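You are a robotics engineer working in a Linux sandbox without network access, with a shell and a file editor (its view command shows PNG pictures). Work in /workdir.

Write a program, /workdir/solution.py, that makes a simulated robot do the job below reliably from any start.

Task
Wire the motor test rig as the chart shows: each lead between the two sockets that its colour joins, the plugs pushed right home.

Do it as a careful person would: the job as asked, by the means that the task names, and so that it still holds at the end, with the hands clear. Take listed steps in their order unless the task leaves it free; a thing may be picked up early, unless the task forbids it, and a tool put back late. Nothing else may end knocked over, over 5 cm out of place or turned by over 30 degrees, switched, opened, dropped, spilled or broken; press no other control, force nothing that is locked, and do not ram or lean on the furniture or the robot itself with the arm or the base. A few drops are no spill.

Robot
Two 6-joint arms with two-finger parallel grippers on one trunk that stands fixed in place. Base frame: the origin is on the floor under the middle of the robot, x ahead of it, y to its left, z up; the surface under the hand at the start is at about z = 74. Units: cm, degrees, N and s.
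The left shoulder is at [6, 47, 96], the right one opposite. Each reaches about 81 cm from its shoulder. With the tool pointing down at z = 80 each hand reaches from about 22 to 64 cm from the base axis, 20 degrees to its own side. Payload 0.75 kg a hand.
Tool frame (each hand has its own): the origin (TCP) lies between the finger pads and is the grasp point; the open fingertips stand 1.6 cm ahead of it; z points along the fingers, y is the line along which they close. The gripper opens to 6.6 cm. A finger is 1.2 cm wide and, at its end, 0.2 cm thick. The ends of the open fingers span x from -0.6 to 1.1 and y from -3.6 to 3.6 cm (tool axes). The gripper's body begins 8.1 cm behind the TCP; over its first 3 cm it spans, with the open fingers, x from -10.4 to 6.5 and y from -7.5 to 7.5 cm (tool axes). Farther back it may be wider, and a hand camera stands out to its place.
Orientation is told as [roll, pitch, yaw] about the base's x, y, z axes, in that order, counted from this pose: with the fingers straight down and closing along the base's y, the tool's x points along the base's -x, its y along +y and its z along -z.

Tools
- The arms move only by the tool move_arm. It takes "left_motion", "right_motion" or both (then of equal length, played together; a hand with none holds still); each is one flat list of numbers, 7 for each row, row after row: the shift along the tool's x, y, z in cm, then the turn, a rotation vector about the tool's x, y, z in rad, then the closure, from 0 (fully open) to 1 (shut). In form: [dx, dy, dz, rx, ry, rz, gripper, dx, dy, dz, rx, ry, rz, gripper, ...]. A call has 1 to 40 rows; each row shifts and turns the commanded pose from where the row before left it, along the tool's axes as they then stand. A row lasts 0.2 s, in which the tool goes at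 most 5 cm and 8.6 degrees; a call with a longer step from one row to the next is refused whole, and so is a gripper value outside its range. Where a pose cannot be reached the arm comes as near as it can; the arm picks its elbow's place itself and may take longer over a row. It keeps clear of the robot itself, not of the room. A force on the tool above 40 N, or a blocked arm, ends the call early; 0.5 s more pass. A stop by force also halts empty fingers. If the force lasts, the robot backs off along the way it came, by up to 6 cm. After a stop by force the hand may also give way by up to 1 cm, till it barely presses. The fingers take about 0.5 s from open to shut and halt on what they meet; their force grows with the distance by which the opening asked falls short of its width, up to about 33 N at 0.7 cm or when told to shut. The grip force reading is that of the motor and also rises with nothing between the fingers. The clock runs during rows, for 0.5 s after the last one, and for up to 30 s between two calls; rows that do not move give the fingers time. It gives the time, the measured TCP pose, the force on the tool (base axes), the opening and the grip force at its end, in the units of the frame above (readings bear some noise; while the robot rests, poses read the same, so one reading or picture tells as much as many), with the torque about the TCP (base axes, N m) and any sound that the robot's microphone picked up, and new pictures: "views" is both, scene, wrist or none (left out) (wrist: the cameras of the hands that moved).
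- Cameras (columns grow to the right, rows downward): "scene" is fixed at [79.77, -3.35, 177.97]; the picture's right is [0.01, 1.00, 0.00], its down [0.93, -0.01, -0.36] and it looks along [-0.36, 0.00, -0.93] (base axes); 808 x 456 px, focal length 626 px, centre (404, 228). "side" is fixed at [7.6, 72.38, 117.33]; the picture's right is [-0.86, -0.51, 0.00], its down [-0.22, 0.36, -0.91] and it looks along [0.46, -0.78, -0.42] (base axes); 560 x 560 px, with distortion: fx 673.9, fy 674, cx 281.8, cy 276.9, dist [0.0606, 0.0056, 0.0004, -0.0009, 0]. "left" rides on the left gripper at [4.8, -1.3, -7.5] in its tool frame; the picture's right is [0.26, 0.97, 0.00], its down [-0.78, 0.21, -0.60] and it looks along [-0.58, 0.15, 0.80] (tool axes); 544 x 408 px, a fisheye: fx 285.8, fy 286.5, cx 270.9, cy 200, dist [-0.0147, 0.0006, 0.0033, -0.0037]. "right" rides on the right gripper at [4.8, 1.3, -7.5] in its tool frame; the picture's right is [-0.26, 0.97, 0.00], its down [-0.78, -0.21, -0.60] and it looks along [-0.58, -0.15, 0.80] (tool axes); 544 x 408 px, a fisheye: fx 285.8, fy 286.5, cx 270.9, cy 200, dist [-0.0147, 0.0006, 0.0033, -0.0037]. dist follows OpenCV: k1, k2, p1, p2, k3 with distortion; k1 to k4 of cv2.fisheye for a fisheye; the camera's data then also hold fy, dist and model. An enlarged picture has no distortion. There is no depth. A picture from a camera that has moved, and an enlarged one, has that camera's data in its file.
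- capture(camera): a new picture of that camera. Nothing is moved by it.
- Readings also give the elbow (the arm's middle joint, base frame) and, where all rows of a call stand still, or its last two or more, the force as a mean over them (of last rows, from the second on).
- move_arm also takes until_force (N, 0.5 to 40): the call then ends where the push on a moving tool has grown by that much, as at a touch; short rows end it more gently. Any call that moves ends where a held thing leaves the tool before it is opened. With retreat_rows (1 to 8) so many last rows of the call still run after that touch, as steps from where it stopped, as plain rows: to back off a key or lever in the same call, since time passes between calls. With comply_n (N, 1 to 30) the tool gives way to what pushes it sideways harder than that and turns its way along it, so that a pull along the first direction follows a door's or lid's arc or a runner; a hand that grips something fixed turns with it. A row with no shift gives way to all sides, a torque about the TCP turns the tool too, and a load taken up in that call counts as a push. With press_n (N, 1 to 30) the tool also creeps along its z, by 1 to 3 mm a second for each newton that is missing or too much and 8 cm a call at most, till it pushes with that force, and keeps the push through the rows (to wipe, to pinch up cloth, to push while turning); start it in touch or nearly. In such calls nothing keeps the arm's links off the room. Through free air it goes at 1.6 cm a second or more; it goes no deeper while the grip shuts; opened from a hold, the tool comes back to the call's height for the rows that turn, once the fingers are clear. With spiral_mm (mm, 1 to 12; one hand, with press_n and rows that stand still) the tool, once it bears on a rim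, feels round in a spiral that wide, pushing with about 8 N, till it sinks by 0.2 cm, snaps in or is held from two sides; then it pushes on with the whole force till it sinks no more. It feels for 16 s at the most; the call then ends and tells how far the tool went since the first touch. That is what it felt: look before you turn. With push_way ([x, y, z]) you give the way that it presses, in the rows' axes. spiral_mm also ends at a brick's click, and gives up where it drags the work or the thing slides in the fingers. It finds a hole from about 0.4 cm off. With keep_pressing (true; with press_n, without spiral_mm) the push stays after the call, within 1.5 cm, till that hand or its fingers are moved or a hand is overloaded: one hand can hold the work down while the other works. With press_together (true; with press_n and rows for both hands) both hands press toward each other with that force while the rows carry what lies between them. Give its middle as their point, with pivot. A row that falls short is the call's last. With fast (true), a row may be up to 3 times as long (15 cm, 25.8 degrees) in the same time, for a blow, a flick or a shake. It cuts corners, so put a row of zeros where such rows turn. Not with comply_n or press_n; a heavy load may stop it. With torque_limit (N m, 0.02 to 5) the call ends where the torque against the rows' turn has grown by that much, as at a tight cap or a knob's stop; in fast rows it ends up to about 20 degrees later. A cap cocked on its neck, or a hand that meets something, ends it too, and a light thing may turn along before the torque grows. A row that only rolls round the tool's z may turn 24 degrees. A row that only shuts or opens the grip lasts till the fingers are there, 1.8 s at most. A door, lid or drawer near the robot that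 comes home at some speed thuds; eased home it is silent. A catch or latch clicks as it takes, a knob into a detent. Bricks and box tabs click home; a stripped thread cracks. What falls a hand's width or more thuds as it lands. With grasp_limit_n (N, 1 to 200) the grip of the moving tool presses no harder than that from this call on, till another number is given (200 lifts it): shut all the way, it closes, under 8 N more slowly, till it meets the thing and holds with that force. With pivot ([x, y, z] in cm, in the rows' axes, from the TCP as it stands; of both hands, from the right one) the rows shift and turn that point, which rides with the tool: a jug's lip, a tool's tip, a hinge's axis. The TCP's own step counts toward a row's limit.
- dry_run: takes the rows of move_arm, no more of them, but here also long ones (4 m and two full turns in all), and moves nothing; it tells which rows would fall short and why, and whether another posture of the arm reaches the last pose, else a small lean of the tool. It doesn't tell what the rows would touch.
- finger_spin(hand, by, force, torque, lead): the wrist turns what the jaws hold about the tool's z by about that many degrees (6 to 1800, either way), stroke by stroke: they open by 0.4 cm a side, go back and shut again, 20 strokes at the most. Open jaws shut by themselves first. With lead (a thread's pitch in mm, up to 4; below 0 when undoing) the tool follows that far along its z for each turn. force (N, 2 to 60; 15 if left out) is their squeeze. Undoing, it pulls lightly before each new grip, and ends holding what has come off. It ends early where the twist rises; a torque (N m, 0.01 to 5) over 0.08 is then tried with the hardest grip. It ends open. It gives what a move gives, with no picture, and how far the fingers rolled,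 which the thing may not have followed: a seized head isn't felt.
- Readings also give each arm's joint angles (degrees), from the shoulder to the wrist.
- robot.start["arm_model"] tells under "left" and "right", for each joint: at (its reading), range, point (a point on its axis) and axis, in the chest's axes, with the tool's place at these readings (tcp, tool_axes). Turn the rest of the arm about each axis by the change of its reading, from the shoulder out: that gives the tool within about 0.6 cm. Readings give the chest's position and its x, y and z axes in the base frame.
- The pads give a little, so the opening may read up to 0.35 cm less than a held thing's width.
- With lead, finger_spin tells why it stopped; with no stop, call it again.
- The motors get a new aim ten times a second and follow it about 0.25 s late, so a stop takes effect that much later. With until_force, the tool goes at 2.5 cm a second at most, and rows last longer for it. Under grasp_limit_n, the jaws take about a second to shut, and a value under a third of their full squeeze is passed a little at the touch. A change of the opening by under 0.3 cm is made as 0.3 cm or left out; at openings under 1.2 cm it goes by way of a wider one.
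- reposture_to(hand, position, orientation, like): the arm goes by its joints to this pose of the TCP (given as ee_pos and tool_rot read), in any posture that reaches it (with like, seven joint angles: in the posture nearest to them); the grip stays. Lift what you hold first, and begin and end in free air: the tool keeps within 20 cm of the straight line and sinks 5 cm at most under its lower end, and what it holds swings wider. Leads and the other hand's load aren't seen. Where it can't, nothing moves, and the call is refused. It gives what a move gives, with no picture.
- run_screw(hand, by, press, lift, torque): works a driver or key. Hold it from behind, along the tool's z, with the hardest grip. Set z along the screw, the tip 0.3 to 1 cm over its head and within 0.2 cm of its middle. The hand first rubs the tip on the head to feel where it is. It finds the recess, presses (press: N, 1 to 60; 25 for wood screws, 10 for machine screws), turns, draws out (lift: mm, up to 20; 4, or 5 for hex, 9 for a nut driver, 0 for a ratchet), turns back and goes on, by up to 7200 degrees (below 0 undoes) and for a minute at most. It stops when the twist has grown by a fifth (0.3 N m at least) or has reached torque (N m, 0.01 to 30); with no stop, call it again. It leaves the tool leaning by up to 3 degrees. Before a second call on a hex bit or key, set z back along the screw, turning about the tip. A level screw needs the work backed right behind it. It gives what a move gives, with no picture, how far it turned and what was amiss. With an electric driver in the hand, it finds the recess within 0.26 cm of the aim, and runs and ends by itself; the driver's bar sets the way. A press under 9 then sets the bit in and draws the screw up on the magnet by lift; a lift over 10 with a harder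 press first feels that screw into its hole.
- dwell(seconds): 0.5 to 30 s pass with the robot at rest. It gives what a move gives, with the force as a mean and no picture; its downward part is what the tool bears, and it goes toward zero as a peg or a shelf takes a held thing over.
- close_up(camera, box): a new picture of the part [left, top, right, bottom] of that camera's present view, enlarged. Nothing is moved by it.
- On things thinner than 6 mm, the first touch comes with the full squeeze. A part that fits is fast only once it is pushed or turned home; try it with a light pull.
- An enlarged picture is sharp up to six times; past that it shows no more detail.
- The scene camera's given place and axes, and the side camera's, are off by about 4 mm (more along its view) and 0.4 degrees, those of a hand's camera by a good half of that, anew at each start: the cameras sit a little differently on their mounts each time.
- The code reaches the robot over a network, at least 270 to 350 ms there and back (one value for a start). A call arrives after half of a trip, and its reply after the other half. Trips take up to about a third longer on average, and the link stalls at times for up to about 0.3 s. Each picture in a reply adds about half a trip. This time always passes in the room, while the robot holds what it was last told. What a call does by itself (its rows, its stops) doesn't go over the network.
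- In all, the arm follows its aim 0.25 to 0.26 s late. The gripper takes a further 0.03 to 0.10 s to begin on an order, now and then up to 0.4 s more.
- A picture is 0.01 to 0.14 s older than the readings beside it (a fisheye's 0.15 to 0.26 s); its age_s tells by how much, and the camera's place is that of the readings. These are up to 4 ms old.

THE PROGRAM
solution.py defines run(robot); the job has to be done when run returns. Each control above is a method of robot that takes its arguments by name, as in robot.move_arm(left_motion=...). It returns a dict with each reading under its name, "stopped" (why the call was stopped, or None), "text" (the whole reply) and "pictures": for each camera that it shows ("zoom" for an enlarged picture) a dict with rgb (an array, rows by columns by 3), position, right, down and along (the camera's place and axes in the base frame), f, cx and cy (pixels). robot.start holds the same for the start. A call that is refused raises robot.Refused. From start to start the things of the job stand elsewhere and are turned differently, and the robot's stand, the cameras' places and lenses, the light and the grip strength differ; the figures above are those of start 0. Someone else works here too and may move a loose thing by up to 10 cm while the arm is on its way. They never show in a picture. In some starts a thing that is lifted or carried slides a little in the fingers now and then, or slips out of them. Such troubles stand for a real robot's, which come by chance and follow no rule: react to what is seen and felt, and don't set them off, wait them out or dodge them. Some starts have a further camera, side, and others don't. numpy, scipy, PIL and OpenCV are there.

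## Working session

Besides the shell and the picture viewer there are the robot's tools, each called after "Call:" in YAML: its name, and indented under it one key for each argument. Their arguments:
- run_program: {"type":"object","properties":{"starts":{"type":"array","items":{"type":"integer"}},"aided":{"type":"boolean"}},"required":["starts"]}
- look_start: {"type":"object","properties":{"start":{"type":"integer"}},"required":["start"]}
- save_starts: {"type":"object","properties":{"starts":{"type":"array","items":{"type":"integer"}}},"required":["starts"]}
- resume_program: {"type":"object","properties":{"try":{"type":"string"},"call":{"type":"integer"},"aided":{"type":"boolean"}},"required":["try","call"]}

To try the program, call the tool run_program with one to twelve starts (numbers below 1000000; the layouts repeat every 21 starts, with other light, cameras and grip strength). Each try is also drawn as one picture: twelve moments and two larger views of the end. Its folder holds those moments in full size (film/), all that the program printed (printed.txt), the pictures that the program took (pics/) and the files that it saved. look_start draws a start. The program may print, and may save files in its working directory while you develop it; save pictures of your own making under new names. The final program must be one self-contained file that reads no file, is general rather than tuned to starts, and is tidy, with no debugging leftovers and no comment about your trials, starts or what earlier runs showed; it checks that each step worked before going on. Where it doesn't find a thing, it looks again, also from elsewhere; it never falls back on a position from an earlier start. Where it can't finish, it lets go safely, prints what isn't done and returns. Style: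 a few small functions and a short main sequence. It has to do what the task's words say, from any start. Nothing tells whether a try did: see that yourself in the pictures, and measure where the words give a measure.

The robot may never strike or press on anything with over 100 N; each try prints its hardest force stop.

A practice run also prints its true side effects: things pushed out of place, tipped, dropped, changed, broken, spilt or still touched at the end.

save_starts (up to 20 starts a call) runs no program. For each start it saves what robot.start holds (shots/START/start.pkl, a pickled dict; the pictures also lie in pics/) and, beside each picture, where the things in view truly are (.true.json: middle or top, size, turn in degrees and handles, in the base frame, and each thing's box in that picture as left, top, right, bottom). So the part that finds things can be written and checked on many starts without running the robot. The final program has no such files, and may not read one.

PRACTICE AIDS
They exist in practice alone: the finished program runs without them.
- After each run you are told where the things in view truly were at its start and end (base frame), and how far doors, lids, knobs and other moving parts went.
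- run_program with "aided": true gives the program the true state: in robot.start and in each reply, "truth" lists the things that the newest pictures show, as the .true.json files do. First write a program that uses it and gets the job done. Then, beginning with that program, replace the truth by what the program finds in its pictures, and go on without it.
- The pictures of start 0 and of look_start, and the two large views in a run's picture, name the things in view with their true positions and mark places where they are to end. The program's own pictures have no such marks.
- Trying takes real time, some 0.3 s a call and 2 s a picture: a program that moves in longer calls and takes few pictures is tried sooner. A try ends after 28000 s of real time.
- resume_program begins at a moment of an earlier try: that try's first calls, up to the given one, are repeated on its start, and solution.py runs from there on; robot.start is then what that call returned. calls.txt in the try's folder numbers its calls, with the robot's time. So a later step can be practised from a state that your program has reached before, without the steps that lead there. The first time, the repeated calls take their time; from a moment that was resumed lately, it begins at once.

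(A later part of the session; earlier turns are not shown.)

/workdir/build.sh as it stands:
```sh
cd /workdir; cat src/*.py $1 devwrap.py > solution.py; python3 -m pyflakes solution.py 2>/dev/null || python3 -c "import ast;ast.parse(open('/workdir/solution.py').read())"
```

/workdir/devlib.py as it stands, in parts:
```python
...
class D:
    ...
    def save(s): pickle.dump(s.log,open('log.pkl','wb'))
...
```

Call:
run_program:
  starts: [155,156,158,159,161,162,163,166,167,168,175,181]

```text
start 155: the program ran to its end; ended at 334 s after 185 calls; force stops 7, the hardest at 40 N; side effects: rig yellow lead is still touched; picture: runs/042_start155/film.png
truly, at the start (base frame, cm): red lead middle [47.2, 37.2, 74.2]; red plug middle [36.7, 33.3, 74.6], turned -59.0 degrees; red plug middle [38.8, 29.7, 74.6], turned -59.0 degrees; yellow lead middle [63.0, 27.8, 74.2]; yellow plug middle [52.5, 31.7, 74.6], turned -100.0 degrees; yellow plug middle [51.8, 27.5, 74.6], turned -100.0 degrees; green lead middle [60.5, 21.6, 74.2]; green plug middle [49.6, 24.2, 74.6], turned -92.0 degrees; green plug middle [49.4, 20.0, 74.6], turned -92.0 degrees; blue lead middle [49.8, -23.4, 74.2]; blue plug middle [39.1, -20.0, 74.6], turned -97.0 degrees; blue plug middle [38.6, -24.2, 74.6], turned -97.0 degrees; black lead middle [63.8, -39.7, 74.2]; black plug middle [55.2, -32.6, 74.6], turned -119.0 degrees; black plug middle [53.2, -36.3, 74.6], turned -119.0 degrees
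truly, at the end (base frame, cm): red lead middle [47.2, 37.2, 74.2]; red plug middle [36.7, 33.3, 74.6], turned -59.0 degrees; red plug middle [38.8, 29.7, 74.6], turned -59.0 degrees; yellow lead middle [43.4, 3.6, 86.1]; yellow plug middle [53.8, -4.9, 79.3], turned 178.0 degrees; yellow plug middle [44.2, 5.9, 79.5], turned 131.0 degrees; green lead middle [60.5, 21.6, 74.2]; green plug middle [49.6, 24.0, 74.6], turned -92.0 degrees; green plug middle [49.4, 20.0, 74.6], turned -92.0 degrees; blue lead middle [49.8, -23.4, 74.2]; blue plug middle [39.1, -20.0, 74.6], turned -97.0 degrees; blue plug middle [38.6, -24.2, 74.6], turned -97.0 degrees; black lead middle [63.8, -39.7, 74.2]; black plug middle [55.2, -32.6, 74.6], turned -119.0 degrees; black plug middle [53.2, -36.3, 74.6], turned -119.0 degrees; wiring chart middle [82.7, -8.4, 87.3], turned -91.0 degrees
The wiring isn't finished: stopped in row 4 (left hand): the force on the tool passed its limit at 40 N (the readings are from after the stop); the commanded pose is now the measured one

start 156: the program ran to its end; ended at 1465 s after 808 calls; force stops 0; side effects: none; picture: runs/042_start156/film.png
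truly, at the start (base frame, cm): red lead middle [60.7, 28.1, 74.2]; red plug middle [49.7, 30.4, 74.6], turned -91.0 degrees; red plug middle [49.6, 26.3, 74.6], turned -91.0 degrees; yellow lead middle [53.9, 15.6, 74.2]; yellow plug middle [42.7, 16.5, 74.6], turned -84.0 degrees; yellow plug middle [43.2, 12.3, 74.6], turned -84.0 degrees; green lead middle [58.8, 7.9, 74.2]; green plug middle [47.6, 8.4, 74.6], turned -82.0 degrees; green plug middle [48.2, 4.2, 74.6], turned -82.0 degrees; blue lead middle [62.4, -36.4, 74.3]; blue plug middle [53.9, -32.9, 74.6], turned -90.0 degrees; blue plug middle [53.9, -37.1, 74.6], turned -90.0 degrees; black lead middle [53.3, -48.7, 74.2]; black plug middle [42.3, -46.7, 74.6], turned -90.0 degrees; black plug middle [42.3, -50.9, 74.6], turned -90.0 degrees
truly, at the end (base frame, cm): red lead middle [53.0, -1.5, 80.5]; red plug middle [44.6, -5.0, 79.3], turned 158.0 degrees; red plug middle [54.0, -3.2, 79.3], turned -156.0 degrees; yellow lead middle [53.2, -12.3, 81.3]; yellow plug middle [54.0, -20.0, 79.3], turned -155.0 degrees; yellow plug middle [44.6, -9.4, 79.3], turned -167.0 degrees; green lead middle [51.2, -18.1, 81.6]; green plug middle [44.6, -17.6, 79.3], turned 72.0 degrees; green plug middle [54.0, -12.4, 79.3], turned -33.0 degrees; blue lead middle [51.6, -26.9, 83.1]; blue plug middle [54.0, -24.2, 79.3], turned -31.0 degrees; blue plug middle [44.6, -21.6, 79.3], turned -76.0 degrees; black lead middle [53.7, -19.0, 80.5]; black plug middle [54.0, -27.8, 79.3], turned -32.0 degrees; black plug middle [54.0, -7.2, 79.3], turned 88.0 degrees
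All five leads are plugged in as the chart shows.

start 158: the program ran to its end; ended at 1658 s after 911 calls; force stops 0; side effects: none; picture: runs/042_start158/film.png
truly, at the start (base frame, cm): red lead middle [65.7, 32.2, 74.2]; red plug middle [56.4, 38.6, 74.6], turned -114.0 degrees; red plug middle [54.7, 34.7, 74.6], turned -114.0 degrees; yellow lead middle [62.4, 18.4, 74.2]; yellow plug middle [54.0, 26.0, 74.6], turned -121.0 degrees; yellow plug middle [51.8, 22.4, 74.6], turned -121.0 degrees; green lead middle [46.0, 11.9, 74.9]; green plug middle [35.3, 15.0, 74.6], turned -92.0 degrees; green plug middle [35.2, 10.8, 74.6], turned -92.0 degrees; blue lead middle [63.7, -27.5, 74.2]; blue plug middle [54.7, -25.0, 74.6], turned -94.0 degrees; blue plug middle [54.4, -29.2, 74.6], turned -94.0 degrees; black lead middle [53.8, -32.5, 74.2]; black plug middle [42.5, -33.0, 74.6], turned -53.0 degrees; black plug middle [45.0, -36.3, 74.6], turned -53.0 degrees
truly, at the end (base frame, cm): red lead middle [51.8, 7.9, 79.9]; red plug middle [44.6, 5.0, 79.3], turned 137.0 degrees; red plug middle [54.0, 6.8, 79.3], turned -169.0 degrees; yellow lead middle [50.5, -7.8, 81.0]; yellow plug middle [54.0, -10.0, 79.3], turned 124.0 degrees; yellow plug middle [44.6, 0.6, 79.3], turned -100.0 degrees; green lead middle [49.3, -4.5, 88.5]; green plug middle [54.0, -2.4, 79.3], turned 3.0 degrees; green plug middle [44.6, -7.6, 79.3], turned 69.0 degrees; blue lead middle [53.2, -16.4, 81.6]; blue plug middle [54.0, -14.2, 79.3], turned -12.0 degrees; blue plug middle [44.6, -11.6, 79.3], turned -52.0 degrees; black lead middle [57.3, -6.8, 84.5]; black plug middle [54.0, -17.8, 79.3], turned -32.0 degrees; black plug middle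 [54.0, 2.8, 79.3], turned 24.0 degrees
SPEED WIPER: the plug lies askew in the fingers; trying anew.
SWITCH IN: the plug has turned in the fingers; trying anew.
All five leads are plugged in as the chart shows.

start 159: the program ran to its end; ended at 1577 s after 841 calls; force stops 1, the hardest at 42 N; side effects: none; picture: runs/042_start159/film.png
truly, at the start (base frame, cm): red lead middle [43.5, 34.0, 74.2]; red plug middle [32.9, 30.2, 74.6], turned -60.0 degrees; red plug middle [35.0, 26.6, 74.6], turned -60.0 degrees; yellow lead middle [46.8, 16.3, 74.2]; yellow plug middle [36.4, 19.4, 74.6], turned -104.0 degrees; yellow plug middle [35.3, 15.4, 74.6], turned -104.0 degrees; green lead middle [56.6, 12.0, 74.2]; green plug middle [45.5, 13.2, 74.6], turned -85.0 degrees; green plug middle [45.8, 9.0, 74.6], turned -85.0 degrees; blue lead middle [44.9, -27.6, 74.2]; blue plug middle [34.5, -22.9, 74.6], turned -88.0 degrees; blue plug middle [34.7, -27.1, 74.6], turned -88.0 degrees; black lead middle [53.5, -48.7, 74.2]; black plug middle [44.9, -41.5, 74.6], turned -119.0 degrees; black plug middle [42.8, -45.1, 74.6], turned -119.0 degrees
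truly, at the end (base frame, cm): red lead middle [51.5, 0.8, 82.1]; red plug middle [44.6, 0.0, 79.2], turned 92.0 degrees; red plug middle [54.0, 1.8, 79.3], turned -155.0 degrees; yellow lead middle [53.5, -7.8, 81.4]; yellow plug middle [54.0, -15.0, 79.3], turned -141.0 degrees; yellow plug middle [44.6, -4.4, 79.3], turned -110.0 degrees; green lead middle [52.2, -8.8, 84.3]; green plug middle [44.6, -12.6, 79.3], turned 94.0 degrees; green plug middle [54.0, -7.4, 79.3], turned -112.0 degrees; blue lead middle [50.4, -21.1, 80.2]; blue plug middle [44.6, -16.6, 79.3], turned -155.0 degrees; blue plug middle [54.0, -19.2, 79.3], turned -22.0 degrees; black lead middle [57.6, -11.9, 83.3]; black plug middle [54.0, -22.8, 79.3], turned -31.0 degrees; black plug middle [54.0, -2.2, 79.3], turned 79.0 degrees
All five leads are plugged in as the chart shows.

start 161: the program ran to its end; ended at 1404 s after 796 calls; force stops 0; side effects: none; picture: runs/042_start161/film.png
truly, at the start (base frame, cm): red lead middle [46.4, 30.9, 74.2]; red plug middle [35.3, 33.0, 74.6], turned -90.0 degrees; red plug middle [35.3, 28.8, 74.6], turned -90.0 degrees; yellow lead middle [66.6, 24.4, 74.2]; yellow plug middle [55.3, 24.7, 74.6], turned -81.0 degrees; yellow plug middle [56.0, 20.5, 74.6], turned -81.0 degrees; green lead middle [41.2, 6.8, 75.9]; green plug middle [34.0, 6.7, 74.6], turned -112.0 degrees; green plug middle [32.5, 2.8, 74.6], turned -112.0 degrees; blue lead middle [47.0, -31.0, 74.2]; blue plug middle [37.4, -25.3, 74.6], turned -110.0 degrees; blue plug middle [35.9, -29.2, 74.6], turned -110.0 degrees; black lead middle [66.5, -36.1, 74.2]; black plug middle [55.4, -37.0, 74.6], turned -74.0 degrees; black plug middle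 [56.5, -41.1, 74.6], turned -74.0 degrees
truly, at the end (base frame, cm): red lead middle [52.6, 7.1, 80.7]; red plug middle [44.6, 5.0, 79.2], turned 109.0 degrees; red plug middle [54.0, 6.8, 79.2], turned -168.0 degrees; yellow lead middle [47.0, -2.7, 81.0]; yellow plug middle [54.0, -10.0, 79.3], turned 47.0 degrees; yellow plug middle [44.6, 0.6, 79.3], turned -175.0 degrees; green lead middle [49.1, -0.1, 83.9]; green plug middle [54.0, -2.4, 79.3], turned -114.0 degrees; green plug middle [44.6, -7.6, 79.3], turned -67.0 degrees; blue lead middle [52.3, -16.8, 80.3]; blue plug middle [54.0, -14.2, 79.2], turned -31.0 degrees; blue plug middle [44.6, -11.6, 79.2], turned -55.0 degrees; black lead middle [57.5, -6.9, 83.3]; black plug middle [54.0, -17.8, 79.3], turned -31.0 degrees; black plug middle [54.0, 2.8, 79.2], turned 68.0 degrees
All five leads are plugged in as the chart shows.

start 162: the program ran to its end; ended at 1469 s after 794 calls; force stops 0; side effects: none; picture: runs/042_start162/film.png
truly, at the start (base frame, cm): red lead middle [51.6, 27.0, 74.2]; red plug middle [42.2, 33.1, 74.6], turned -112.0 degrees; red plug middle [40.6, 29.2, 74.6], turned -112.0 degrees; yellow lead middle [48.0, 9.6, 74.2]; yellow plug middle [38.5, 15.6, 74.6], turned -112.0 degrees; yellow plug middle [36.9, 11.7, 74.6], turned -112.0 degrees; green lead middle [45.2, 7.6, 74.5]; green plug middle [35.4, 6.3, 74.6], turned -93.0 degrees; green plug middle [35.2, 2.1, 74.6], turned -93.0 degrees; blue lead middle [47.0, -27.0, 75.0]; blue plug middle [36.2, -28.0, 74.6], turned -69.0 degrees; blue plug middle [37.7, -31.9, 74.6], turned -69.0 degrees; black lead middle [58.1, -33.9, 74.2]; black plug middle [47.0, -32.0, 74.6],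 turned -89.0 degrees; black plug middle [47.1, -36.2, 74.6], turned -89.0 degrees
truly, at the end (base frame, cm): red lead middle [50.1, -1.9, 88.7]; red plug middle [44.6, 0.0, 79.3], turned 166.0 degrees; red plug middle [54.0, 1.8, 79.3], turned -169.0 degrees; yellow lead middle [48.2, -7.1, 81.4]; yellow plug middle [54.0, -15.0, 79.3], turned -63.0 degrees; yellow plug middle [44.6, -4.4, 79.3], turned -176.0 degrees; green lead middle [47.2, -5.0, 84.2]; green plug middle [54.0, -7.4, 79.3], turned -39.0 degrees; green plug middle [44.6, -12.6, 79.2], turned 26.0 degrees; blue lead middle [52.8, -21.7, 81.3]; blue plug middle [54.0, -19.2, 79.3], turned -32.0 degrees; blue plug middle [44.6, -16.6, 79.3], turned -65.0 degrees; black lead middle [55.5, -14.1, 81.0]; black plug middle [54.0, -22.8, 79.3], turned -33.0 degrees; black plug middle [54.0, -2.2, 79.3], turned 170.0 degrees
SWITCH OUT: stopped in row 6 (left hand): the held thing left the tool; the commanded pose is now the measured one; trying anew.
All five leads are plugged in as the chart shows.

start 163: the program ran to its end; ended at 1530 s after 875 calls; force stops 0; side effects: none; picture: runs/042_start163/film.png
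truly, at the start (base frame, cm): red lead middle [46.7, 17.1, 74.2]; red plug middle [36.0, 20.5, 74.6], turned -97.0 degrees; red plug middle [35.5, 16.3, 74.6], turned -97.0 degrees; yellow lead middle [58.2, 15.9, 74.3]; yellow plug middle [48.6, 21.5, 74.6], turned -110.0 degrees; yellow plug middle [47.0, 17.7, 74.6], turned -107.0 degrees; green lead middle [44.1, 5.3, 76.7]; green plug middle [34.9, 1.2, 74.6], turned -61.0 degrees; green plug middle [37.0, -2.4, 74.6], turned -61.0 degrees; blue lead middle [41.9, -25.8, 74.2]; blue plug middle [35.1, -17.7, 74.6], turned -87.0 degrees; blue plug middle [35.3, -21.9, 74.6], turned -87.0 degrees; black lead middle [65.1, -38.6, 74.2]; black plug middle [54.0, -36.5, 74.6], turned -87.0 degrees; black plug middle [54.2, -40.7, 74.6], turned -87.0 degrees
truly, at the end (base frame, cm): red lead middle [50.8, -0.2, 81.9]; red plug middle [44.6, 0.0, 79.3], turned 46.0 degrees; red plug middle [54.0, 1.8, 79.3], turned -157.0 degrees; yellow lead middle [46.8, -10.1, 81.1]; yellow plug middle [54.0, -15.0, 79.3], turned -152.0 degrees; yellow plug middle [44.6, -4.4, 79.3], turned -107.0 degrees; green lead middle [46.3, -14.4, 83.8]; green plug middle [44.6, -12.6, 79.3], turned -85.0 degrees; green plug middle [54.0, -7.4, 79.3], turned -34.0 degrees; blue lead middle [52.0, -17.5, 81.7]; blue plug middle [44.6, -16.6, 79.3], turned 74.0 degrees; blue plug middle [54.0, -19.2, 79.3], turned -89.0 degrees; black lead middle [57.5, -11.7, 83.3]; black plug middle [54.0, -22.8, 79.3], turned -29.0 degrees; black plug middle [54.0, -2.2, 79.3], turned 88.0 degrees
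All five leads are plugged in as the chart shows.

start 166: the program ran to its end; ended at 1797 s after 950 calls; force stops 5, the hardest at 53 N; side effects: none; picture: runs/042_start166/film.png
truly, at the start (base frame, cm): red lead middle [50.9, 30.5, 74.2]; red plug middle [41.8, 35.8, 74.6], turned -122.0 degrees; red plug middle [39.5, 32.2, 74.6], turned -122.0 degrees; yellow lead middle [66.4, 24.7, 74.2]; yellow plug middle [56.8, 26.9, 74.6], turned -91.0 degrees; yellow plug middle [56.7, 22.7, 74.6], turned -91.0 degrees; green lead middle [47.1, 12.3, 74.2]; green plug middle [37.9, 16.3, 74.6], turned -123.0 degrees; green plug middle [35.6, 12.8, 74.6], turned -123.0 degrees; blue lead middle [41.5, -23.8, 74.2]; blue plug middle [33.1, -16.3, 74.6], turned -123.0 degrees; blue plug middle [30.9, -20.0, 74.6], turned -120.0 degrees; black lead middle [43.6, -31.7, 74.2]; black plug middle [33.1, -28.2, 74.6], turned -100.0 degrees; black plug middle [32.3, -32.3, 74.6], turned -93.0 degrees
truly, at the end (base frame, cm): red lead middle [51.4, 5.6, 81.9]; red plug middle [44.6, 5.0, 79.3], turned 136.0 degrees; red plug middle [54.0, 6.8, 79.2], turned -169.0 degrees; yellow lead middle [44.4, -8.5, 80.0]; yellow plug middle [54.0, -10.0, 79.3], turned -66.0 degrees; yellow plug middle [44.6, 0.6, 79.3], turned -108.0 degrees; green lead middle [46.7, 0.2, 84.1]; green plug middle [44.6, -7.6, 79.3], turned -108.0 degrees; green plug middle [54.0, -2.4, 79.3], turned -70.0 degrees; blue lead middle [51.6, -17.6, 80.7]; blue plug middle [54.0, -14.2, 79.3], turned -89.0 degrees; blue plug middle [44.6, -11.6, 79.3], turned -56.0 degrees; black lead middle [55.1, -8.6, 82.4]; black plug middle [54.0, -17.8, 79.3], turned -31.0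 degrees; black plug middle [54.0, 2.8, 79.3], turned 70.0 degrees
SPEED WIPER: stopped in row 5 (right hand): the force on the tool passed its limit at 42 N (the readings are from after the stop); the commanded pose is now the measured one; trying anew.
SPEED WIPER: stopped in row 6 (right hand): the force on the tool passed its limit at 40 N (the readings are from after the stop); the commanded pose is now the measured one; trying anew.
SPEED WIPER: stopped in row 6 (right hand): the force on the tool passed its limit at 41 N (the readings are from after the stop); the commanded pose is now the measured one; trying anew.
All five leads are plugged in as the chart shows.

start 167: the program ran to its end; ended at 2112 s after 1089 calls; force stops 0; side effects: none; picture: runs/042_start167/film.png
truly, at the start (base frame, cm): red lead middle [68.6, 37.5, 74.2]; red plug middle [57.4, 38.4, 74.6], turned -84.0 degrees; red plug middle [57.9, 34.2, 74.6], turned -84.0 degrees; yellow lead middle [47.7, 25.4, 74.2]; yellow plug middle [36.9, 22.5, 74.6], turned -64.0 degrees; yellow plug middle [38.7, 18.7, 74.6], turned -64.0 degrees; green lead middle [44.4, 11.0, 74.6]; green plug middle [37.0, 8.6, 74.6], turned -106.0 degrees; green plug middle [35.8, 4.6, 74.6], turned -106.0 degrees; blue lead middle [61.9, -27.4, 74.3]; blue plug middle [57.4, -25.6, 74.6], turned -52.0 degrees; blue plug middle [59.8, -28.9, 74.6], turned -54.0 degrees; black lead middle [48.6, -27.2, 74.2]; black plug middle [37.4, -27.7, 74.6], turned -77.0 degrees; black plug middle [38.3, -31.8, 74.6], turned -77.0 degrees
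truly, at the end (base frame, cm): red lead middle [50.5, 5.9, 81.6]; red plug middle [44.6, 5.0, 79.2], turned 138.0 degrees; red plug middle [54.0, 6.8, 79.3], turned -169.0 degrees; yellow lead middle [46.7, -7.3, 80.1]; yellow plug middle [54.0, -10.0, 79.3], turned -111.0 degrees; yellow plug middle [44.6, 0.6, 79.3], turned -176.0 degrees; green lead middle [49.4, -10.8, 81.7]; green plug middle [44.6, -7.6, 79.3], turned -9.0 degrees; green plug middle [54.0, -2.4, 79.3], turned 111.0 degrees; blue lead middle [46.0, -11.8, 80.0]; blue plug middle [54.0, -14.2, 79.3], turned -91.0 degrees; blue plug middle [44.6, -11.6, 79.3], turned -99.0 degrees; black lead middle [53.6, -9.2, 81.1]; black plug middle [54.0, -17.8, 79.3], turned -33.0 degrees; black plug middle [54.0, 2.8, 79.3], turned 69.0 degrees
SPEED WIPER: the arm fell short; trying anew.
SPEED WIPER: the plug didn't stay where it was put; trying anew.
SPEED WIPER: the plug didn't stay where it was put; trying anew.
METER COM: the plug has turned in the fingers; trying anew.
SUPPLY +: stopped in row 7 (left hand): the held thing left the tool; the commanded pose is now the measured one; trying anew.
All five leads are plugged in as the chart shows.

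start 168: the program ran to its end; ended at 1521 s after 854 calls; force stops 0; side effects: none; picture: runs/042_start168/film.png
truly, at the start (base frame, cm): red lead middle [46.6, 34.0, 74.2]; red plug middle [35.5, 32.4, 74.6], turned -71.0 degrees; red plug middle [36.9, 28.4, 74.6], turned -71.0 degrees; yellow lead middle [51.6, 23.9, 74.2]; yellow plug middle [40.3, 23.7, 74.6], turned -78.0 degrees; yellow plug middle [41.2, 19.5, 74.6], turned -78.0 degrees; green lead middle [50.5, 15.7, 74.2]; green plug middle [40.0, 11.9, 74.6], turned -59.0 degrees; green plug middle [42.2, 8.3, 74.6], turned -59.0 degrees; blue lead middle [43.0, -27.3, 74.2]; blue plug middle [31.6, -27.7, 74.6], turned -55.0 degrees; blue plug middle [33.9, -31.1, 74.6], turned -55.0 degrees; black lead middle [68.2, -35.3, 74.2]; black plug middle [57.9, -39.7, 74.6], turned -56.0 degrees; black plug middle [60.2, -43.2, 74.6], turned -56.0 degrees
truly, at the end (base frame, cm): red lead middle [49.8, 2.0, 89.1]; red plug middle [44.6, 0.0, 79.2], turned 170.0 degrees; red plug middle [54.0, 1.8, 79.3], turned -158.0 degrees; yellow lead middle [53.0, -6.8, 80.7]; yellow plug middle [54.0, -15.0, 79.3], turned -108.0 degrees; yellow plug middle [44.6, -4.4, 79.3], turned -167.0 degrees; green lead middle [51.1, -5.0, 82.5]; green plug middle [44.6, -12.6, 79.3], turned -175.0 degrees; green plug middle [54.0, -7.4, 79.3], turned -69.0 degrees; blue lead middle [49.8, -15.8, 82.1]; blue plug middle [44.6, -16.6, 79.3], turned -152.0 degrees; blue plug middle [54.0, -19.2, 79.3], turned -31.0 degrees; black lead middle [57.6, -12.0, 82.9]; black plug middle [54.0, -22.8, 79.3], turned -22.0 degrees; black plug middle [54.0, -2.2, 79.3], turned 32.0 degrees
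All five leads are plugged in as the chart shows.

start 175: the program ran to its end; ended at 1438 s after 792 calls; force stops 0; side effects: none; picture: runs/042_start175/film.png
truly, at the start (base frame, cm): red lead middle [52.5, 36.7, 74.2]; red plug middle [41.3, 38.2, 74.6], turned -87.0 degrees; red plug middle [41.5, 34.0, 74.6], turned -87.0 degrees; yellow lead middle [66.4, 24.1, 74.2]; yellow plug middle [55.2, 24.9, 74.6], turned -83.0 degrees; yellow plug middle [55.7, 20.7, 74.6], turned -83.0 degrees; green lead middle [58.2, 17.6, 74.2]; green plug middle [47.1, 19.8, 74.6], turned -85.0 degrees; green plug middle [47.4, 15.6, 74.6], turned -85.0 degrees; blue lead middle [51.3, -27.4, 74.2]; blue plug middle [40.9, -23.2, 74.6], turned -101.0 degrees; blue plug middle [40.1, -27.4, 74.6], turned -101.0 degrees; black lead middle [50.3, -36.2, 74.2]; black plug middle [39.4, -33.4, 74.6], turned -94.0 degrees; black plug middle [39.1, -37.6, 74.6], turned -94.0 degrees
truly, at the end (base frame, cm): red lead middle [50.4, 2.7, 88.3]; red plug middle [44.6, 5.0, 79.2], turned 137.0 degrees; red plug middle [54.0, 6.8, 79.3], turned -169.0 degrees; yellow lead middle [48.5, -3.3, 80.2]; yellow plug middle [54.0, -10.0, 79.3], turned -154.0 degrees; yellow plug middle [44.6, 0.6, 79.3], turned -100.0 degrees; green lead middle [50.4, 0.1, 82.4]; green plug middle [44.6, -7.6, 79.3], turned -154.0 degrees; green plug middle [54.0, -2.4, 79.3], turned -114.0 degrees; blue lead middle [52.0, -17.5, 80.8]; blue plug middle [54.0, -14.2, 79.3], turned -91.0 degrees; blue plug middle [44.6, -11.6, 79.2], turned -56.0 degrees; black lead middle [53.4, -9.5, 80.7]; black plug middle [54.0, -17.8, 79.3], turned -32.0 degrees; black plug middle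 [54.0, 2.8, 79.3], turned 68.0 degrees
All five leads are plugged in as the chart shows.

start 181: the program ran to its end; ended at 1777 s after 966 calls; force stops 1, the hardest at 40 N; side effects: none; picture: runs/042_start181/film.png
truly, at the start (base frame, cm): red lead middle [58.1, 39.8, 74.2]; red plug middle [48.2, 34.6, 74.6], turned -52.0 degrees; red plug middle [50.8, 31.3, 74.6], turned -52.0 degrees; yellow lead middle [42.6, 19.8, 74.2]; yellow plug middle [32.0, 16.1, 74.6], turned -60.0 degrees; yellow plug middle [34.1, 12.5, 74.6], turned -60.0 degrees; green lead middle [54.0, 24.4, 74.3]; green plug middle [43.5, 20.4, 74.6], turned -59.0 degrees; green plug middle [45.7, 16.8, 74.6], turned -59.0 degrees; blue lead middle [39.7, -19.7, 74.2]; blue plug middle [30.5, -16.1, 74.6], turned -51.0 degrees; blue plug middle [33.2, -19.4, 74.6], turned -51.0 degrees; black lead middle [55.1, -42.4, 74.2]; black plug middle [47.2, -34.5, 74.6], turned -124.0 degrees; black plug middle [44.8, -38.0, 74.6], turned -124.0 degrees
truly, at the end (base frame, cm): red lead middle [50.2, 5.1, 82.1]; red plug middle [44.6, 5.0, 79.3], turned 92.0 degrees; red plug middle [54.0, 6.8, 79.3], turned -170.0 degrees; yellow lead middle [48.1, -3.1, 82.1]; yellow plug middle [54.0, -10.0, 79.3], turned -108.0 degrees; yellow plug middle [44.6, 0.6, 79.3], turned -176.0 degrees; green lead middle [49.4, -1.4, 84.2]; green plug middle [54.0, -2.4, 79.3], turned -10.0 degrees; green plug middle [44.6, -7.6, 79.3], turned 69.0 degrees; blue lead middle [50.4, -16.2, 80.0]; blue plug middle [44.6, -11.6, 79.3], turned -96.0 degrees; blue plug middle [54.0, -14.2, 79.3], turned -89.0 degrees; black lead middle [52.4, -7.4, 86.5]; black plug middle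 [54.0, -17.8, 79.3], turned -30.0 degrees; black plug middle [54.0, 2.8, 79.3], turned 69.0 degrees
METER A: the plug slipped out; trying anew.
SPEED LOW: the pin didn't find the socket; trying anew.
All five leads are plugged in as the chart shows.
```

```bash
cd /workdir && ls runs/042_start155 runs/042_start155/pics | head -80; tail -40 runs/042_start155/calls.txt | cut -c1-260
```

```text
runs/042_start155:
calls.txt
film
film.png
pics
printed.txt
solution.py

runs/042_start155/pics:
000_left.json
000_left.png
000_right.json
000_right.png
000_scene.json
000_scene.png
000_side.json
000_side.png
004_scene.json
004_scene.png
007_zoom.json
007_zoom.png
009_zoom.json
009_zoom.png
012_zoom.json
012_zoom.png
014_zoom.json
014_zoom.png
017_zoom.json
017_zoom.png
021_zoom.json
021_zoom.png
023_zoom.json
023_zoom.png
026_zoom.json
026_zoom.png
028_zoom.json
028_zoom.png
031_zoom.json
031_zoom.png
033_zoom.json
033_zoom.png
035_zoom.json
035_zoom.png
036_zoom.json
036_zoom.png
037_zoom.json
037_zoom.png
040_zoom.json
040_zoom.png
042_zoom.json
042_zoom.png
043_zoom.json
043_zoom.png
045_zoom.json
045_zoom.png
046_zoom.json
046_zoom.png
049_zoom.json
049_zoom.png
051_zoom.json
051_zoom.png
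054_zoom.json
054_zoom.png
059_zoom.json
059_zoom.png
081_zoom.json
081_zoom.png
084_zoom.json
084_zoom.png
089_zoom.json
089_zoom.png
132_zoom.json
132_zoom.png
137_zoom.json
137_zoom.png
138_zoom.json
138_zoom.png
139_zoom.json
139_zoom.png
140_zoom.json
146 259.9 s move_arm
147 261.1 s move_arm
148 262.1 s move_arm
149 263.1 s move_arm
150 271.6 s move_arm
151 273.9 s move_arm
152 276.0 s move_arm
153 278.6 s move_arm
154 280.4 s move_arm
155 282.0 s move_arm
156 283.0 s move_arm
157 284.2 s move_arm
158 285.2 s move_arm
159 287.0 s move_arm
160 289.3 s move_arm
161 291.9 s move_arm
162 293.9 s move_arm
163 297.1 s move_arm
164 298.7 s move_arm
165 300.9 s move_arm
166 303.9 s move_arm
167 305.6 s move_arm
168 307.2 s move_arm
169 308.2 s move_arm
170 309.2 s move_arm
171 309.5 s close_up
172 311.1 s move_arm
173 313.1 s move_arm
174 315.0 s move_arm
175 316.6 s move_arm
176 319.0 s move_arm
177 320.2 s move_arm
178 321.2 s move_arm
179 323.2 s move_arm
180 325.3 s move_arm
181 326.5 s move_arm
182 328.7 s move_arm
183 330.8 s move_arm
184 331.8 s move_arm
185 333.5 s move_arm
```

View /workdir/runs/042_start155/film.png

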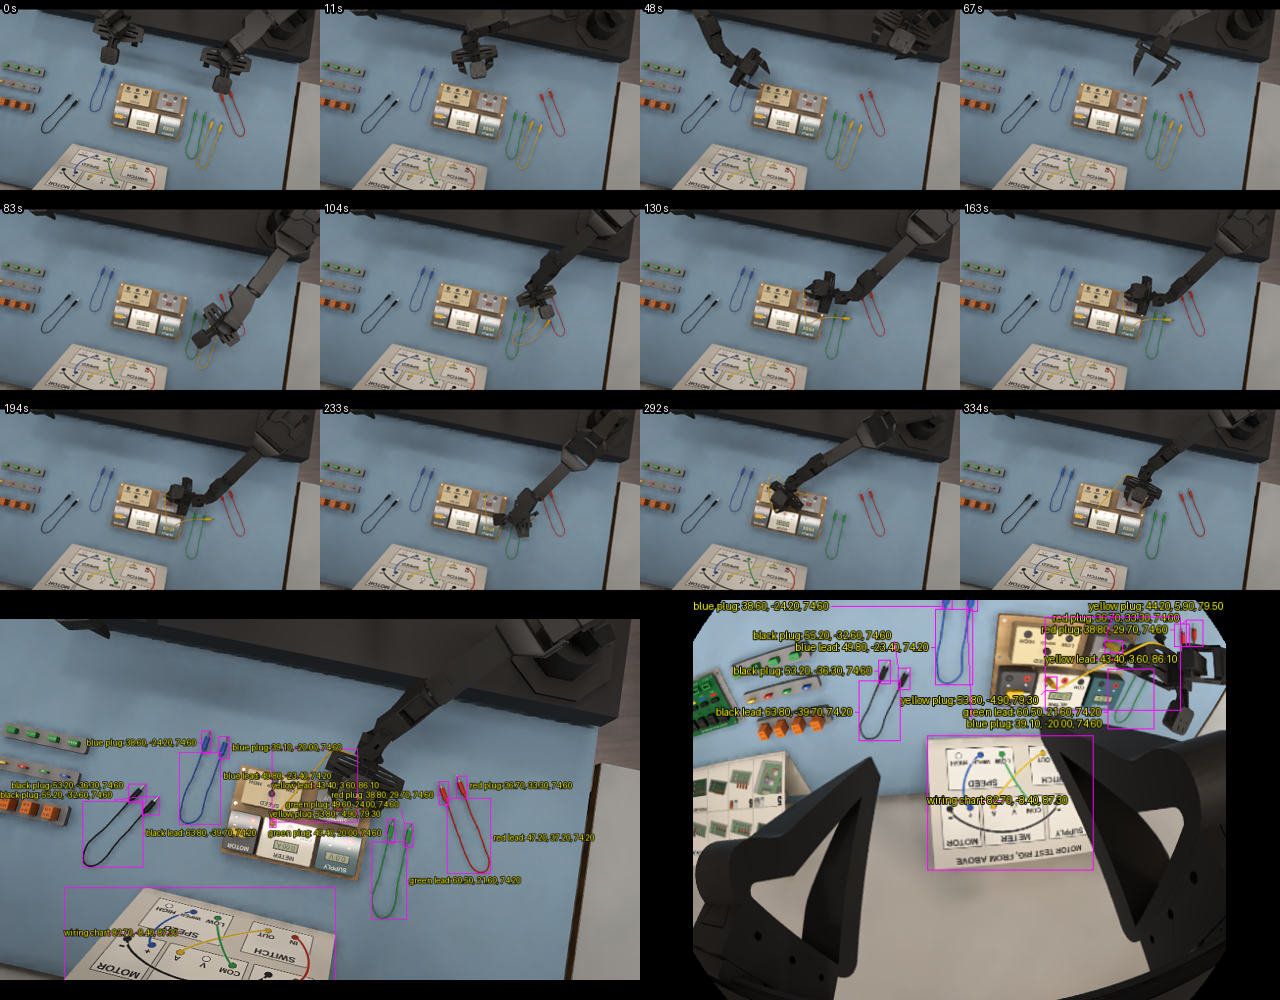

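```bash
cd /workdir && ls runs/042_start155/film; ls runs/042_start155/pics | tail -24; sed -n 128,186p runs/042_start155/calls.txt | tr '\n' ';'
```

```text
00_0s.png
01_11s.png
02_48s.png
03_67s.png
04_83s.png
05_104s.png
06_130s.png
07_163s.png
08_194s.png
09_233s.png
10_292s.png
11_334s.png
137_zoom.json
137_zoom.png
138_zoom.json
138_zoom.png
139_zoom.json
139_zoom.png
140_zoom.json
140_zoom.png
142_zoom.json
142_zoom.png
144_zoom.json
144_zoom.png
147_zoom.json
147_zoom.png
151_zoom.json
151_zoom.png
161_zoom.json
161_zoom.png
163_zoom.json
163_zoom.png
169_zoom.json
169_zoom.png
204_zoom.json
204_zoom.png
128 233.0 s move_arm;129 234.0 s move_arm;130 235.8 s move_arm;131 236.8 s move_arm;132 238.4 s move_arm;133 238.7 s close_up;134 243.7 s move_arm;135 244.0 s close_up;136 246.9 s move_arm;137 248.1 s move_arm;138 249.1 s move_arm;139 252.3 s move_arm;140 252.6 s close_up;141 254.2 s move_arm;142 255.2 s move_arm;143 256.4 s move_arm;144 257.6 s move_arm;145 258.7 s move_arm;146 259.9 s move_arm;147 261.1 s move_arm;148 262.1 s move_arm;149 263.1 s move_arm;150 271.6 s move_arm;151 273.9 s move_arm;152 276.0 s move_arm;153 278.6 s move_arm;154 280.4 s move_arm;155 282.0 s move_arm;156 283.0 s move_arm;157 284.2 s move_arm;158 285.2 s move_arm;159 287.0 s move_arm;160 289.3 s move_arm;161 291.9 s move_arm;162 293.9 s move_arm;163 297.1 s move_arm;164 298.7 s move_arm;165 300.9 s move_arm;166 303.9 s move_arm;167 305.6 s move_arm;168 307.2 s move_arm;169 308.2 s move_arm;170 309.2 s move_arm;171 309.5 s close_up;172 311.1 s move_arm;173 313.1 s move_arm;174 315.0 s move_arm;175 316.6 s move_arm;176 319.0 s move_arm;177 320.2 s move_arm;178 321.2 s move_arm;179 323.2 s move_arm;180 325.3 s move_arm;181 326.5 s move_arm;182 328.7 s move_arm;183 330.8 s move_arm;184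 331.8 s move_arm;185 333.5 s move_arm;
```

```bash
cd /workdir && python3 - <<'E'
from PIL import Image
import glob
fs=sorted(glob.glob('runs/042_start155/film/*'))[-2:]+['runs/042_start155/pics/169_zoom.png','runs/042_start155/pics/204_zoom.png']
ims=[Image.open(f).convert('RGB') for f in fs]
print([i.size for i in ims])
W=Image.new('RGB',(1400,1200))
for k,i in enumerate(ims):
    if k<2:
        w,h=i.size; i=i.crop((int(w*.3),int(h*.15),int(w*.8),int(h*.8))).resize((700,520),Image.LANCZOS)
    else: i=i.resize((640,640))
    W.paste(i,((k%2)*700,(k//2)*540))
W.save('v/a.png')
E
cat runs/042_start155/pics/204_zoom.json | head -30
```

```text
[(640, 400), (640, 400), (544, 544), (544, 544)]
{"position": [45.78, -1.28, 82.27], "right": [0.2807, 0.936, -0.2123], "down": [0.1543, 0.1743, 0.9725], "along": [0.9473, -0.3058, -0.0955], "f": 656.1, "cx": 271.5, "cy": 440.9, "age_s": 0.214}
```

View /workdir/v/a.png

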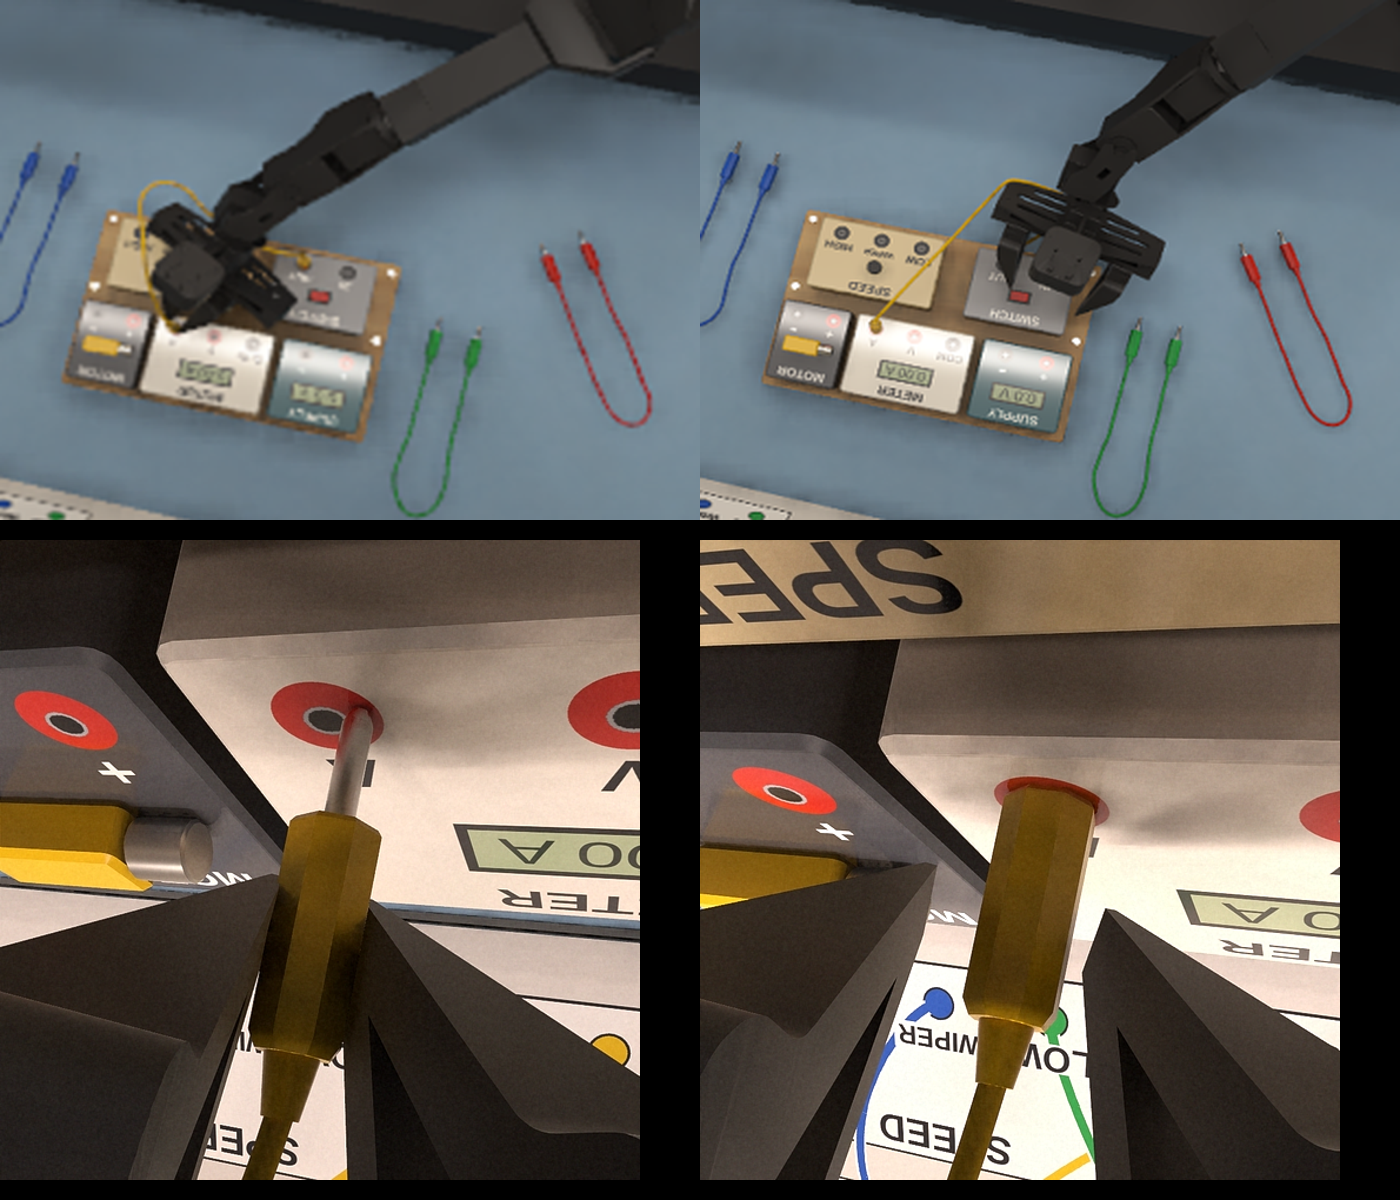

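```bash
cd /workdir && cat devwrap.py; cat resume2.py; cat x_trap.py | head -50; cat ed.py
```

```text
# ---- dev only
import pickle as _pickle, time as _time, traceback as _tb
class _Log:
    def __init__(s, robot):
        s._r, s.log, s.start, s.Refused = robot, [], robot.start, robot.Refused
        s._keep('start', {}, robot.start)
    def _keep(s, name, k, r):
        r = dict(r); r['pictures'] = {c: {a: b for a, b in p.items() if a != 'rgb'} for c, p in r.get('pictures', {}).items()}
        if _rigs: r['_state'] = _pickle.dumps(({a: {n: (x.side, h) for n, (x, h) in b.items()} if a == 'entered' else b for a, b in _rigs[-1].__dict__.items() if a not in ('arms', 'sightings', 'robot')}, [{a: b for a, b in arm.__dict__.items() if a not in ('robot', 'view')} for arm in _rigs[-1].arms]))
        s.log.append((name, k, r))
    def __getattr__(s, name):
        def f(**k):
            if len(s.log) > 1150: raise RuntimeError('call cap')
            r = getattr(s._r, name)(**k); s._keep(name, k, r); return r
        return f
_notes, _rigs = [], []
_init = Rig.__init__
def _reg(s, *a): _init(s, *a); _rigs.append(s)
Rig.__init__ = _reg
def _restore(robot, blob):
    r, A = _pickle.loads(blob); arms = [Arm.__new__(Arm) for a in A]
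    for arm, a in zip(arms, A):
        arm.__dict__.update(a, robot=robot)
        if 'left_ee_pos' in robot.start:
            arm.take_in(robot.start)
    rig = Rig(r['T'], arms); rig.__dict__.update(r)
    rig.entered = {n: (arms[s == 'right'], h) for n, (s, h) in rig.entered.items()} if isinstance(rig.entered, dict) else {}
    return rig
def _truth(p):
    t = [t for t in _robot.log[-1][2].get('truth', []) if t['name'].endswith(' plug')]
    if t:
        t = min(t, key=lambda t: norm(np.array(t['centre']) - p - 2 * UP)); return f"T{t['centre']}/{t['tilt']}"
def _true_gap(p):
    t = [t for t in _robot.log[-1][2].get('truth', []) if t['name'].endswith(' plug') and norm(np.array(t['centre']) - p - 1.3 * UP) < 1]
    return t[0]['centre'][2] - 79.3 if t else None
_ORDER=[('yellow','SWITCH OUT'),('yellow','METER A'),('green','METER COM'),('green','SPEED LOW'),('blue','MOTOR +'),('blue','SPEED WIPER'),('black','MOTOR -'),('black','SUPPLY -'),('red','SUPPLY +'),('red','SWITCH IN')]
def _hd(T): return round(np.degrees(np.arctan2(-T[1, 2], -T[0, 2])))
def _pl(T): return None if T is None else f"({T[0,3]:.1f},{T[1,3]:.1f},{T[2,3]:.1f})@{_hd(T)}"
def dbg(*a):
    _notes.append(f"[{len(_robot.log)-1}] " + ' '.join(str(np.round(x, 2)) if isinstance(x, (float, np.ndarray)) else str(x) for x in a))
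    if _live: print(_notes[-1])
_run, _live = run, False
def run(robot):
    global _robot
    _robot = _Log(robot); np.set_printoptions(suppress=True, precision=2, linewidth=200)
    try: _run(_robot)
    except Exception: _notes.append(_tb.format_exc()[-700:]); print('EXC', _tb.format_exc()[-200:])
    finally:
        if not _live:
            _pickle.dump(_robot.log, open('log.pkl', 'wb')); open('notes.txt', 'w').write('\n'.join(_notes) + '\n')
# usage: resume2.py 'python statements using rig, arms' RUN:CALL ...   (state is chosen by the nearest time)
import sys,os
from replay import *
S=[]
for spec in sys.argv[2:]:
    run,call=spec.split(':'); L=pickle.load(open(f'runs/{run}/log.pkl','rb')); r=L[int(call)][2]
    j=max(k for k in range(int(call)+1) if 'left_ee_pos' in L[k][2])
    S.append((L[j][2]['t'],r['_state'])); print(spec,L[int(call)][0],L[j][2]['t'])
W=dict(red=('SUPPLY +','SWITCH IN'),yellow=('SWITCH OUT','METER A'),green=('METER COM','SPEED LOW'),blue=('MOTOR +','SPEED WIPER'),black=('MOTOR -','SUPPLY -'))
open('/tmp/res.py','w').write(f"\n\n_S={S!r}\n_W={W!r}\ndef run(robot):\n    rig = _restore(robot, min(_S, key=lambda s: abs(s[0] - robot.start['t']))[1])\n    arms = rig.arms\n"+''.join('    '+l+'\n' for l in sys.argv[1].split('\n')))
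os.system('sh build.sh /tmp/res.py')

# ---- experiment: forced traps
_force = {}
def _cords(rig, scene, name):
    P = scene.cords([c for c in ('blue', 'green', 'yellow') if list(rig.plugged.values()).count(c) == 2], rig.socket(name))
    if len(P) > 2: return np.sort(norm(P[:, :2], axis=1))[2], None
def run(robot):
    arms = [Arm(robot, side) for side in ("left", "right")]
    rig = retried(survey, robot, arms); rig.tried_once = {}
    todo = [('blue', 'MOTOR +'), ('blue', 'SPEED WIPER')]; spare = ['yellow', 'yellow', 'red', 'red']; green = [('green', 'METER COM'), ('green', 'SPEED LOW')]
    while True:
        scene = overlook(rig); c = None
        if not todo:
            opts = [(_cords(rig, scene, n), n) for n in SOCKETS if n not in rig.entered and not rig.tried_once.get(n)]
            opts = [(c[0] if c else 9, n, c) for c, n in opts if best_grasp(rig, rig.arms, seats(rig, n), [hold()])[0] > .45]
            r, name, c = min(opts, key=first)
            if r < 1.2 and spare:
                colour = spare.pop(0); rig.tried_once[name] = 1
                dbg('TARGET', name, c)
            elif green and len(_robot.log) < 350 and not any(n in rig.entered for _, n in green): todo, green, c = green, [], None
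            else: return
        if todo: colour, name = todo.pop(0)
        for attempt in range(2):
            try:
                rig.tried = []; _force.clear()
                plug_in(rig, scene, colour, name); break
            except Setback as setback:
                dbg("SETBACK", setback); rig.mishaps += rig.tried[-1:]; None
                give_up(rig, scene, colour, name); scene = overlook(rig)
        if len(_robot.log) > 480: return
def sub(f,a,b,n=1):
    f='/workdir/'+(f if '.' in f else {'a':'src/a_base.py','b':'src/b_arm.py','c':'src/c_rig.py','d':'src/d_see.py','e':'src/e_plan.py','f':'src/f_job.py'}[f])
    s=open(f).read(); assert s.count(a)>=1,(f,a); open(f,'w').write(s.replace(a,b) if n==0 else s.replace(a,b,n))
def cut(f,a,b,new):
    f='/workdir/'+(f if '.' in f else {'a':'src/a_base.py','b':'src/b_arm.py','c':'src/c_rig.py','d':'src/d_see.py','e':'src/e_plan.py','f':'src/f_job.py'}[f])
    s=open(f).read(); i=s.index(a); j=s.index(b,i) if b else len(s); open(f,'w').write(s[:i]+new+s[j:])
```

```bash
cd /workdir && grep -l "STOP.*force" runs/0[34]*/notes.txt | wc -l; ls -d runs/0[34]*_start* | wc -l; grep -H "STOP.*force" runs/03[3-9]*/notes.txt runs/04*/notes.txt | cut -c1-140
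```

```text
20
132
runs/033_start1/notes.txt:[270] STOP stopped in row 3 (right hand): the force on the tool changed by as much as was asked; the 
runs/033_start1/notes.txt:[282] STOP stopped in row 4 (right hand): the force on the tool changed by as much as was asked; the 
runs/033_start1/notes.txt:[296] STOP stopped in row 3 (right hand): the force on the tool changed by as much as was asked; the 
runs/033_start13/notes.txt:[175] STOP stopped in row 11 (right hand): the force on the tool changed by as much as was asked; the
runs/034_start1/notes.txt:[77] STOP stopped in row 3 (right hand): the force on the tool passed its limit at 40 N (the reading
runs/034_start37/notes.txt:[175] STOP stopped in row 1 (left hand): the force on the tool passed its limit at 40 N (the readings
runs/034_start57/notes.txt:[172] STOP stopped in row 3 (right hand): the force on the tool passed its limit at 40 N (the reading
runs/035_start47/notes.txt:[574] STOP stopped in row 8 (right hand): the force on the tool passed its limit at 40 N (the reading
runs/035_start59/notes.txt:[597] STOP stopped in row 23 (right hand): the force on the tool passed its limit at 56 N (the readin
runs/035_start59/notes.txt:[600] STOP stopped in row 3 (right hand): the force on the tool passed its limit at 48 N (the reading
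runs/035_start59/notes.txt:[601] STOP stopped in row 4 (right hand): the force on the tool passed its limit at 40 N (the reading
runs/035_start59/notes.txt:[602] STOP stopped in row 4 (right hand): the force on the tool passed its limit at 40 N (the reading
runs/035_start59/notes.txt:[603] STOP stopped in row 4 (right hand): the force on the tool passed its limit at 40 N (the reading
runs/036_start63/notes.txt:[264] STOP stopped in row 4 (right hand): the force on the tool passed its limit at 40 N (the reading
runs/036_start79/notes.txt:[580] STOP stopped in row 4 (right hand): the force on the tool passed its limit at 40 N (the reading
runs/037_start90/notes.txt:[254] STOP stopped in row 6 (right hand): the force on the tool passed its limit at 40 N (the reading
runs/037_start91/notes.txt:[768] STOP stopped in row 6 (left hand): the force on the tool passed its limit at 40 N (the readings
runs/037_start94/notes.txt:[899] STOP stopped in row 14 (left hand): the force on the tool passed its limit at 40 N (the reading
runs/037_start94/notes.txt:[916] STOP stopped in row 8 (left hand): the force on the tool passed its limit at 40 N (the readings
runs/037_start94/notes.txt:[919] STOP stopped in row 7 (left hand): the force on the tool passed its limit at 40 N (the readings
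runs/038_start118/notes.txt:[836] STOP stopped in row 5 (left hand): the force on the tool passed its limit at 40 N (the readings
```

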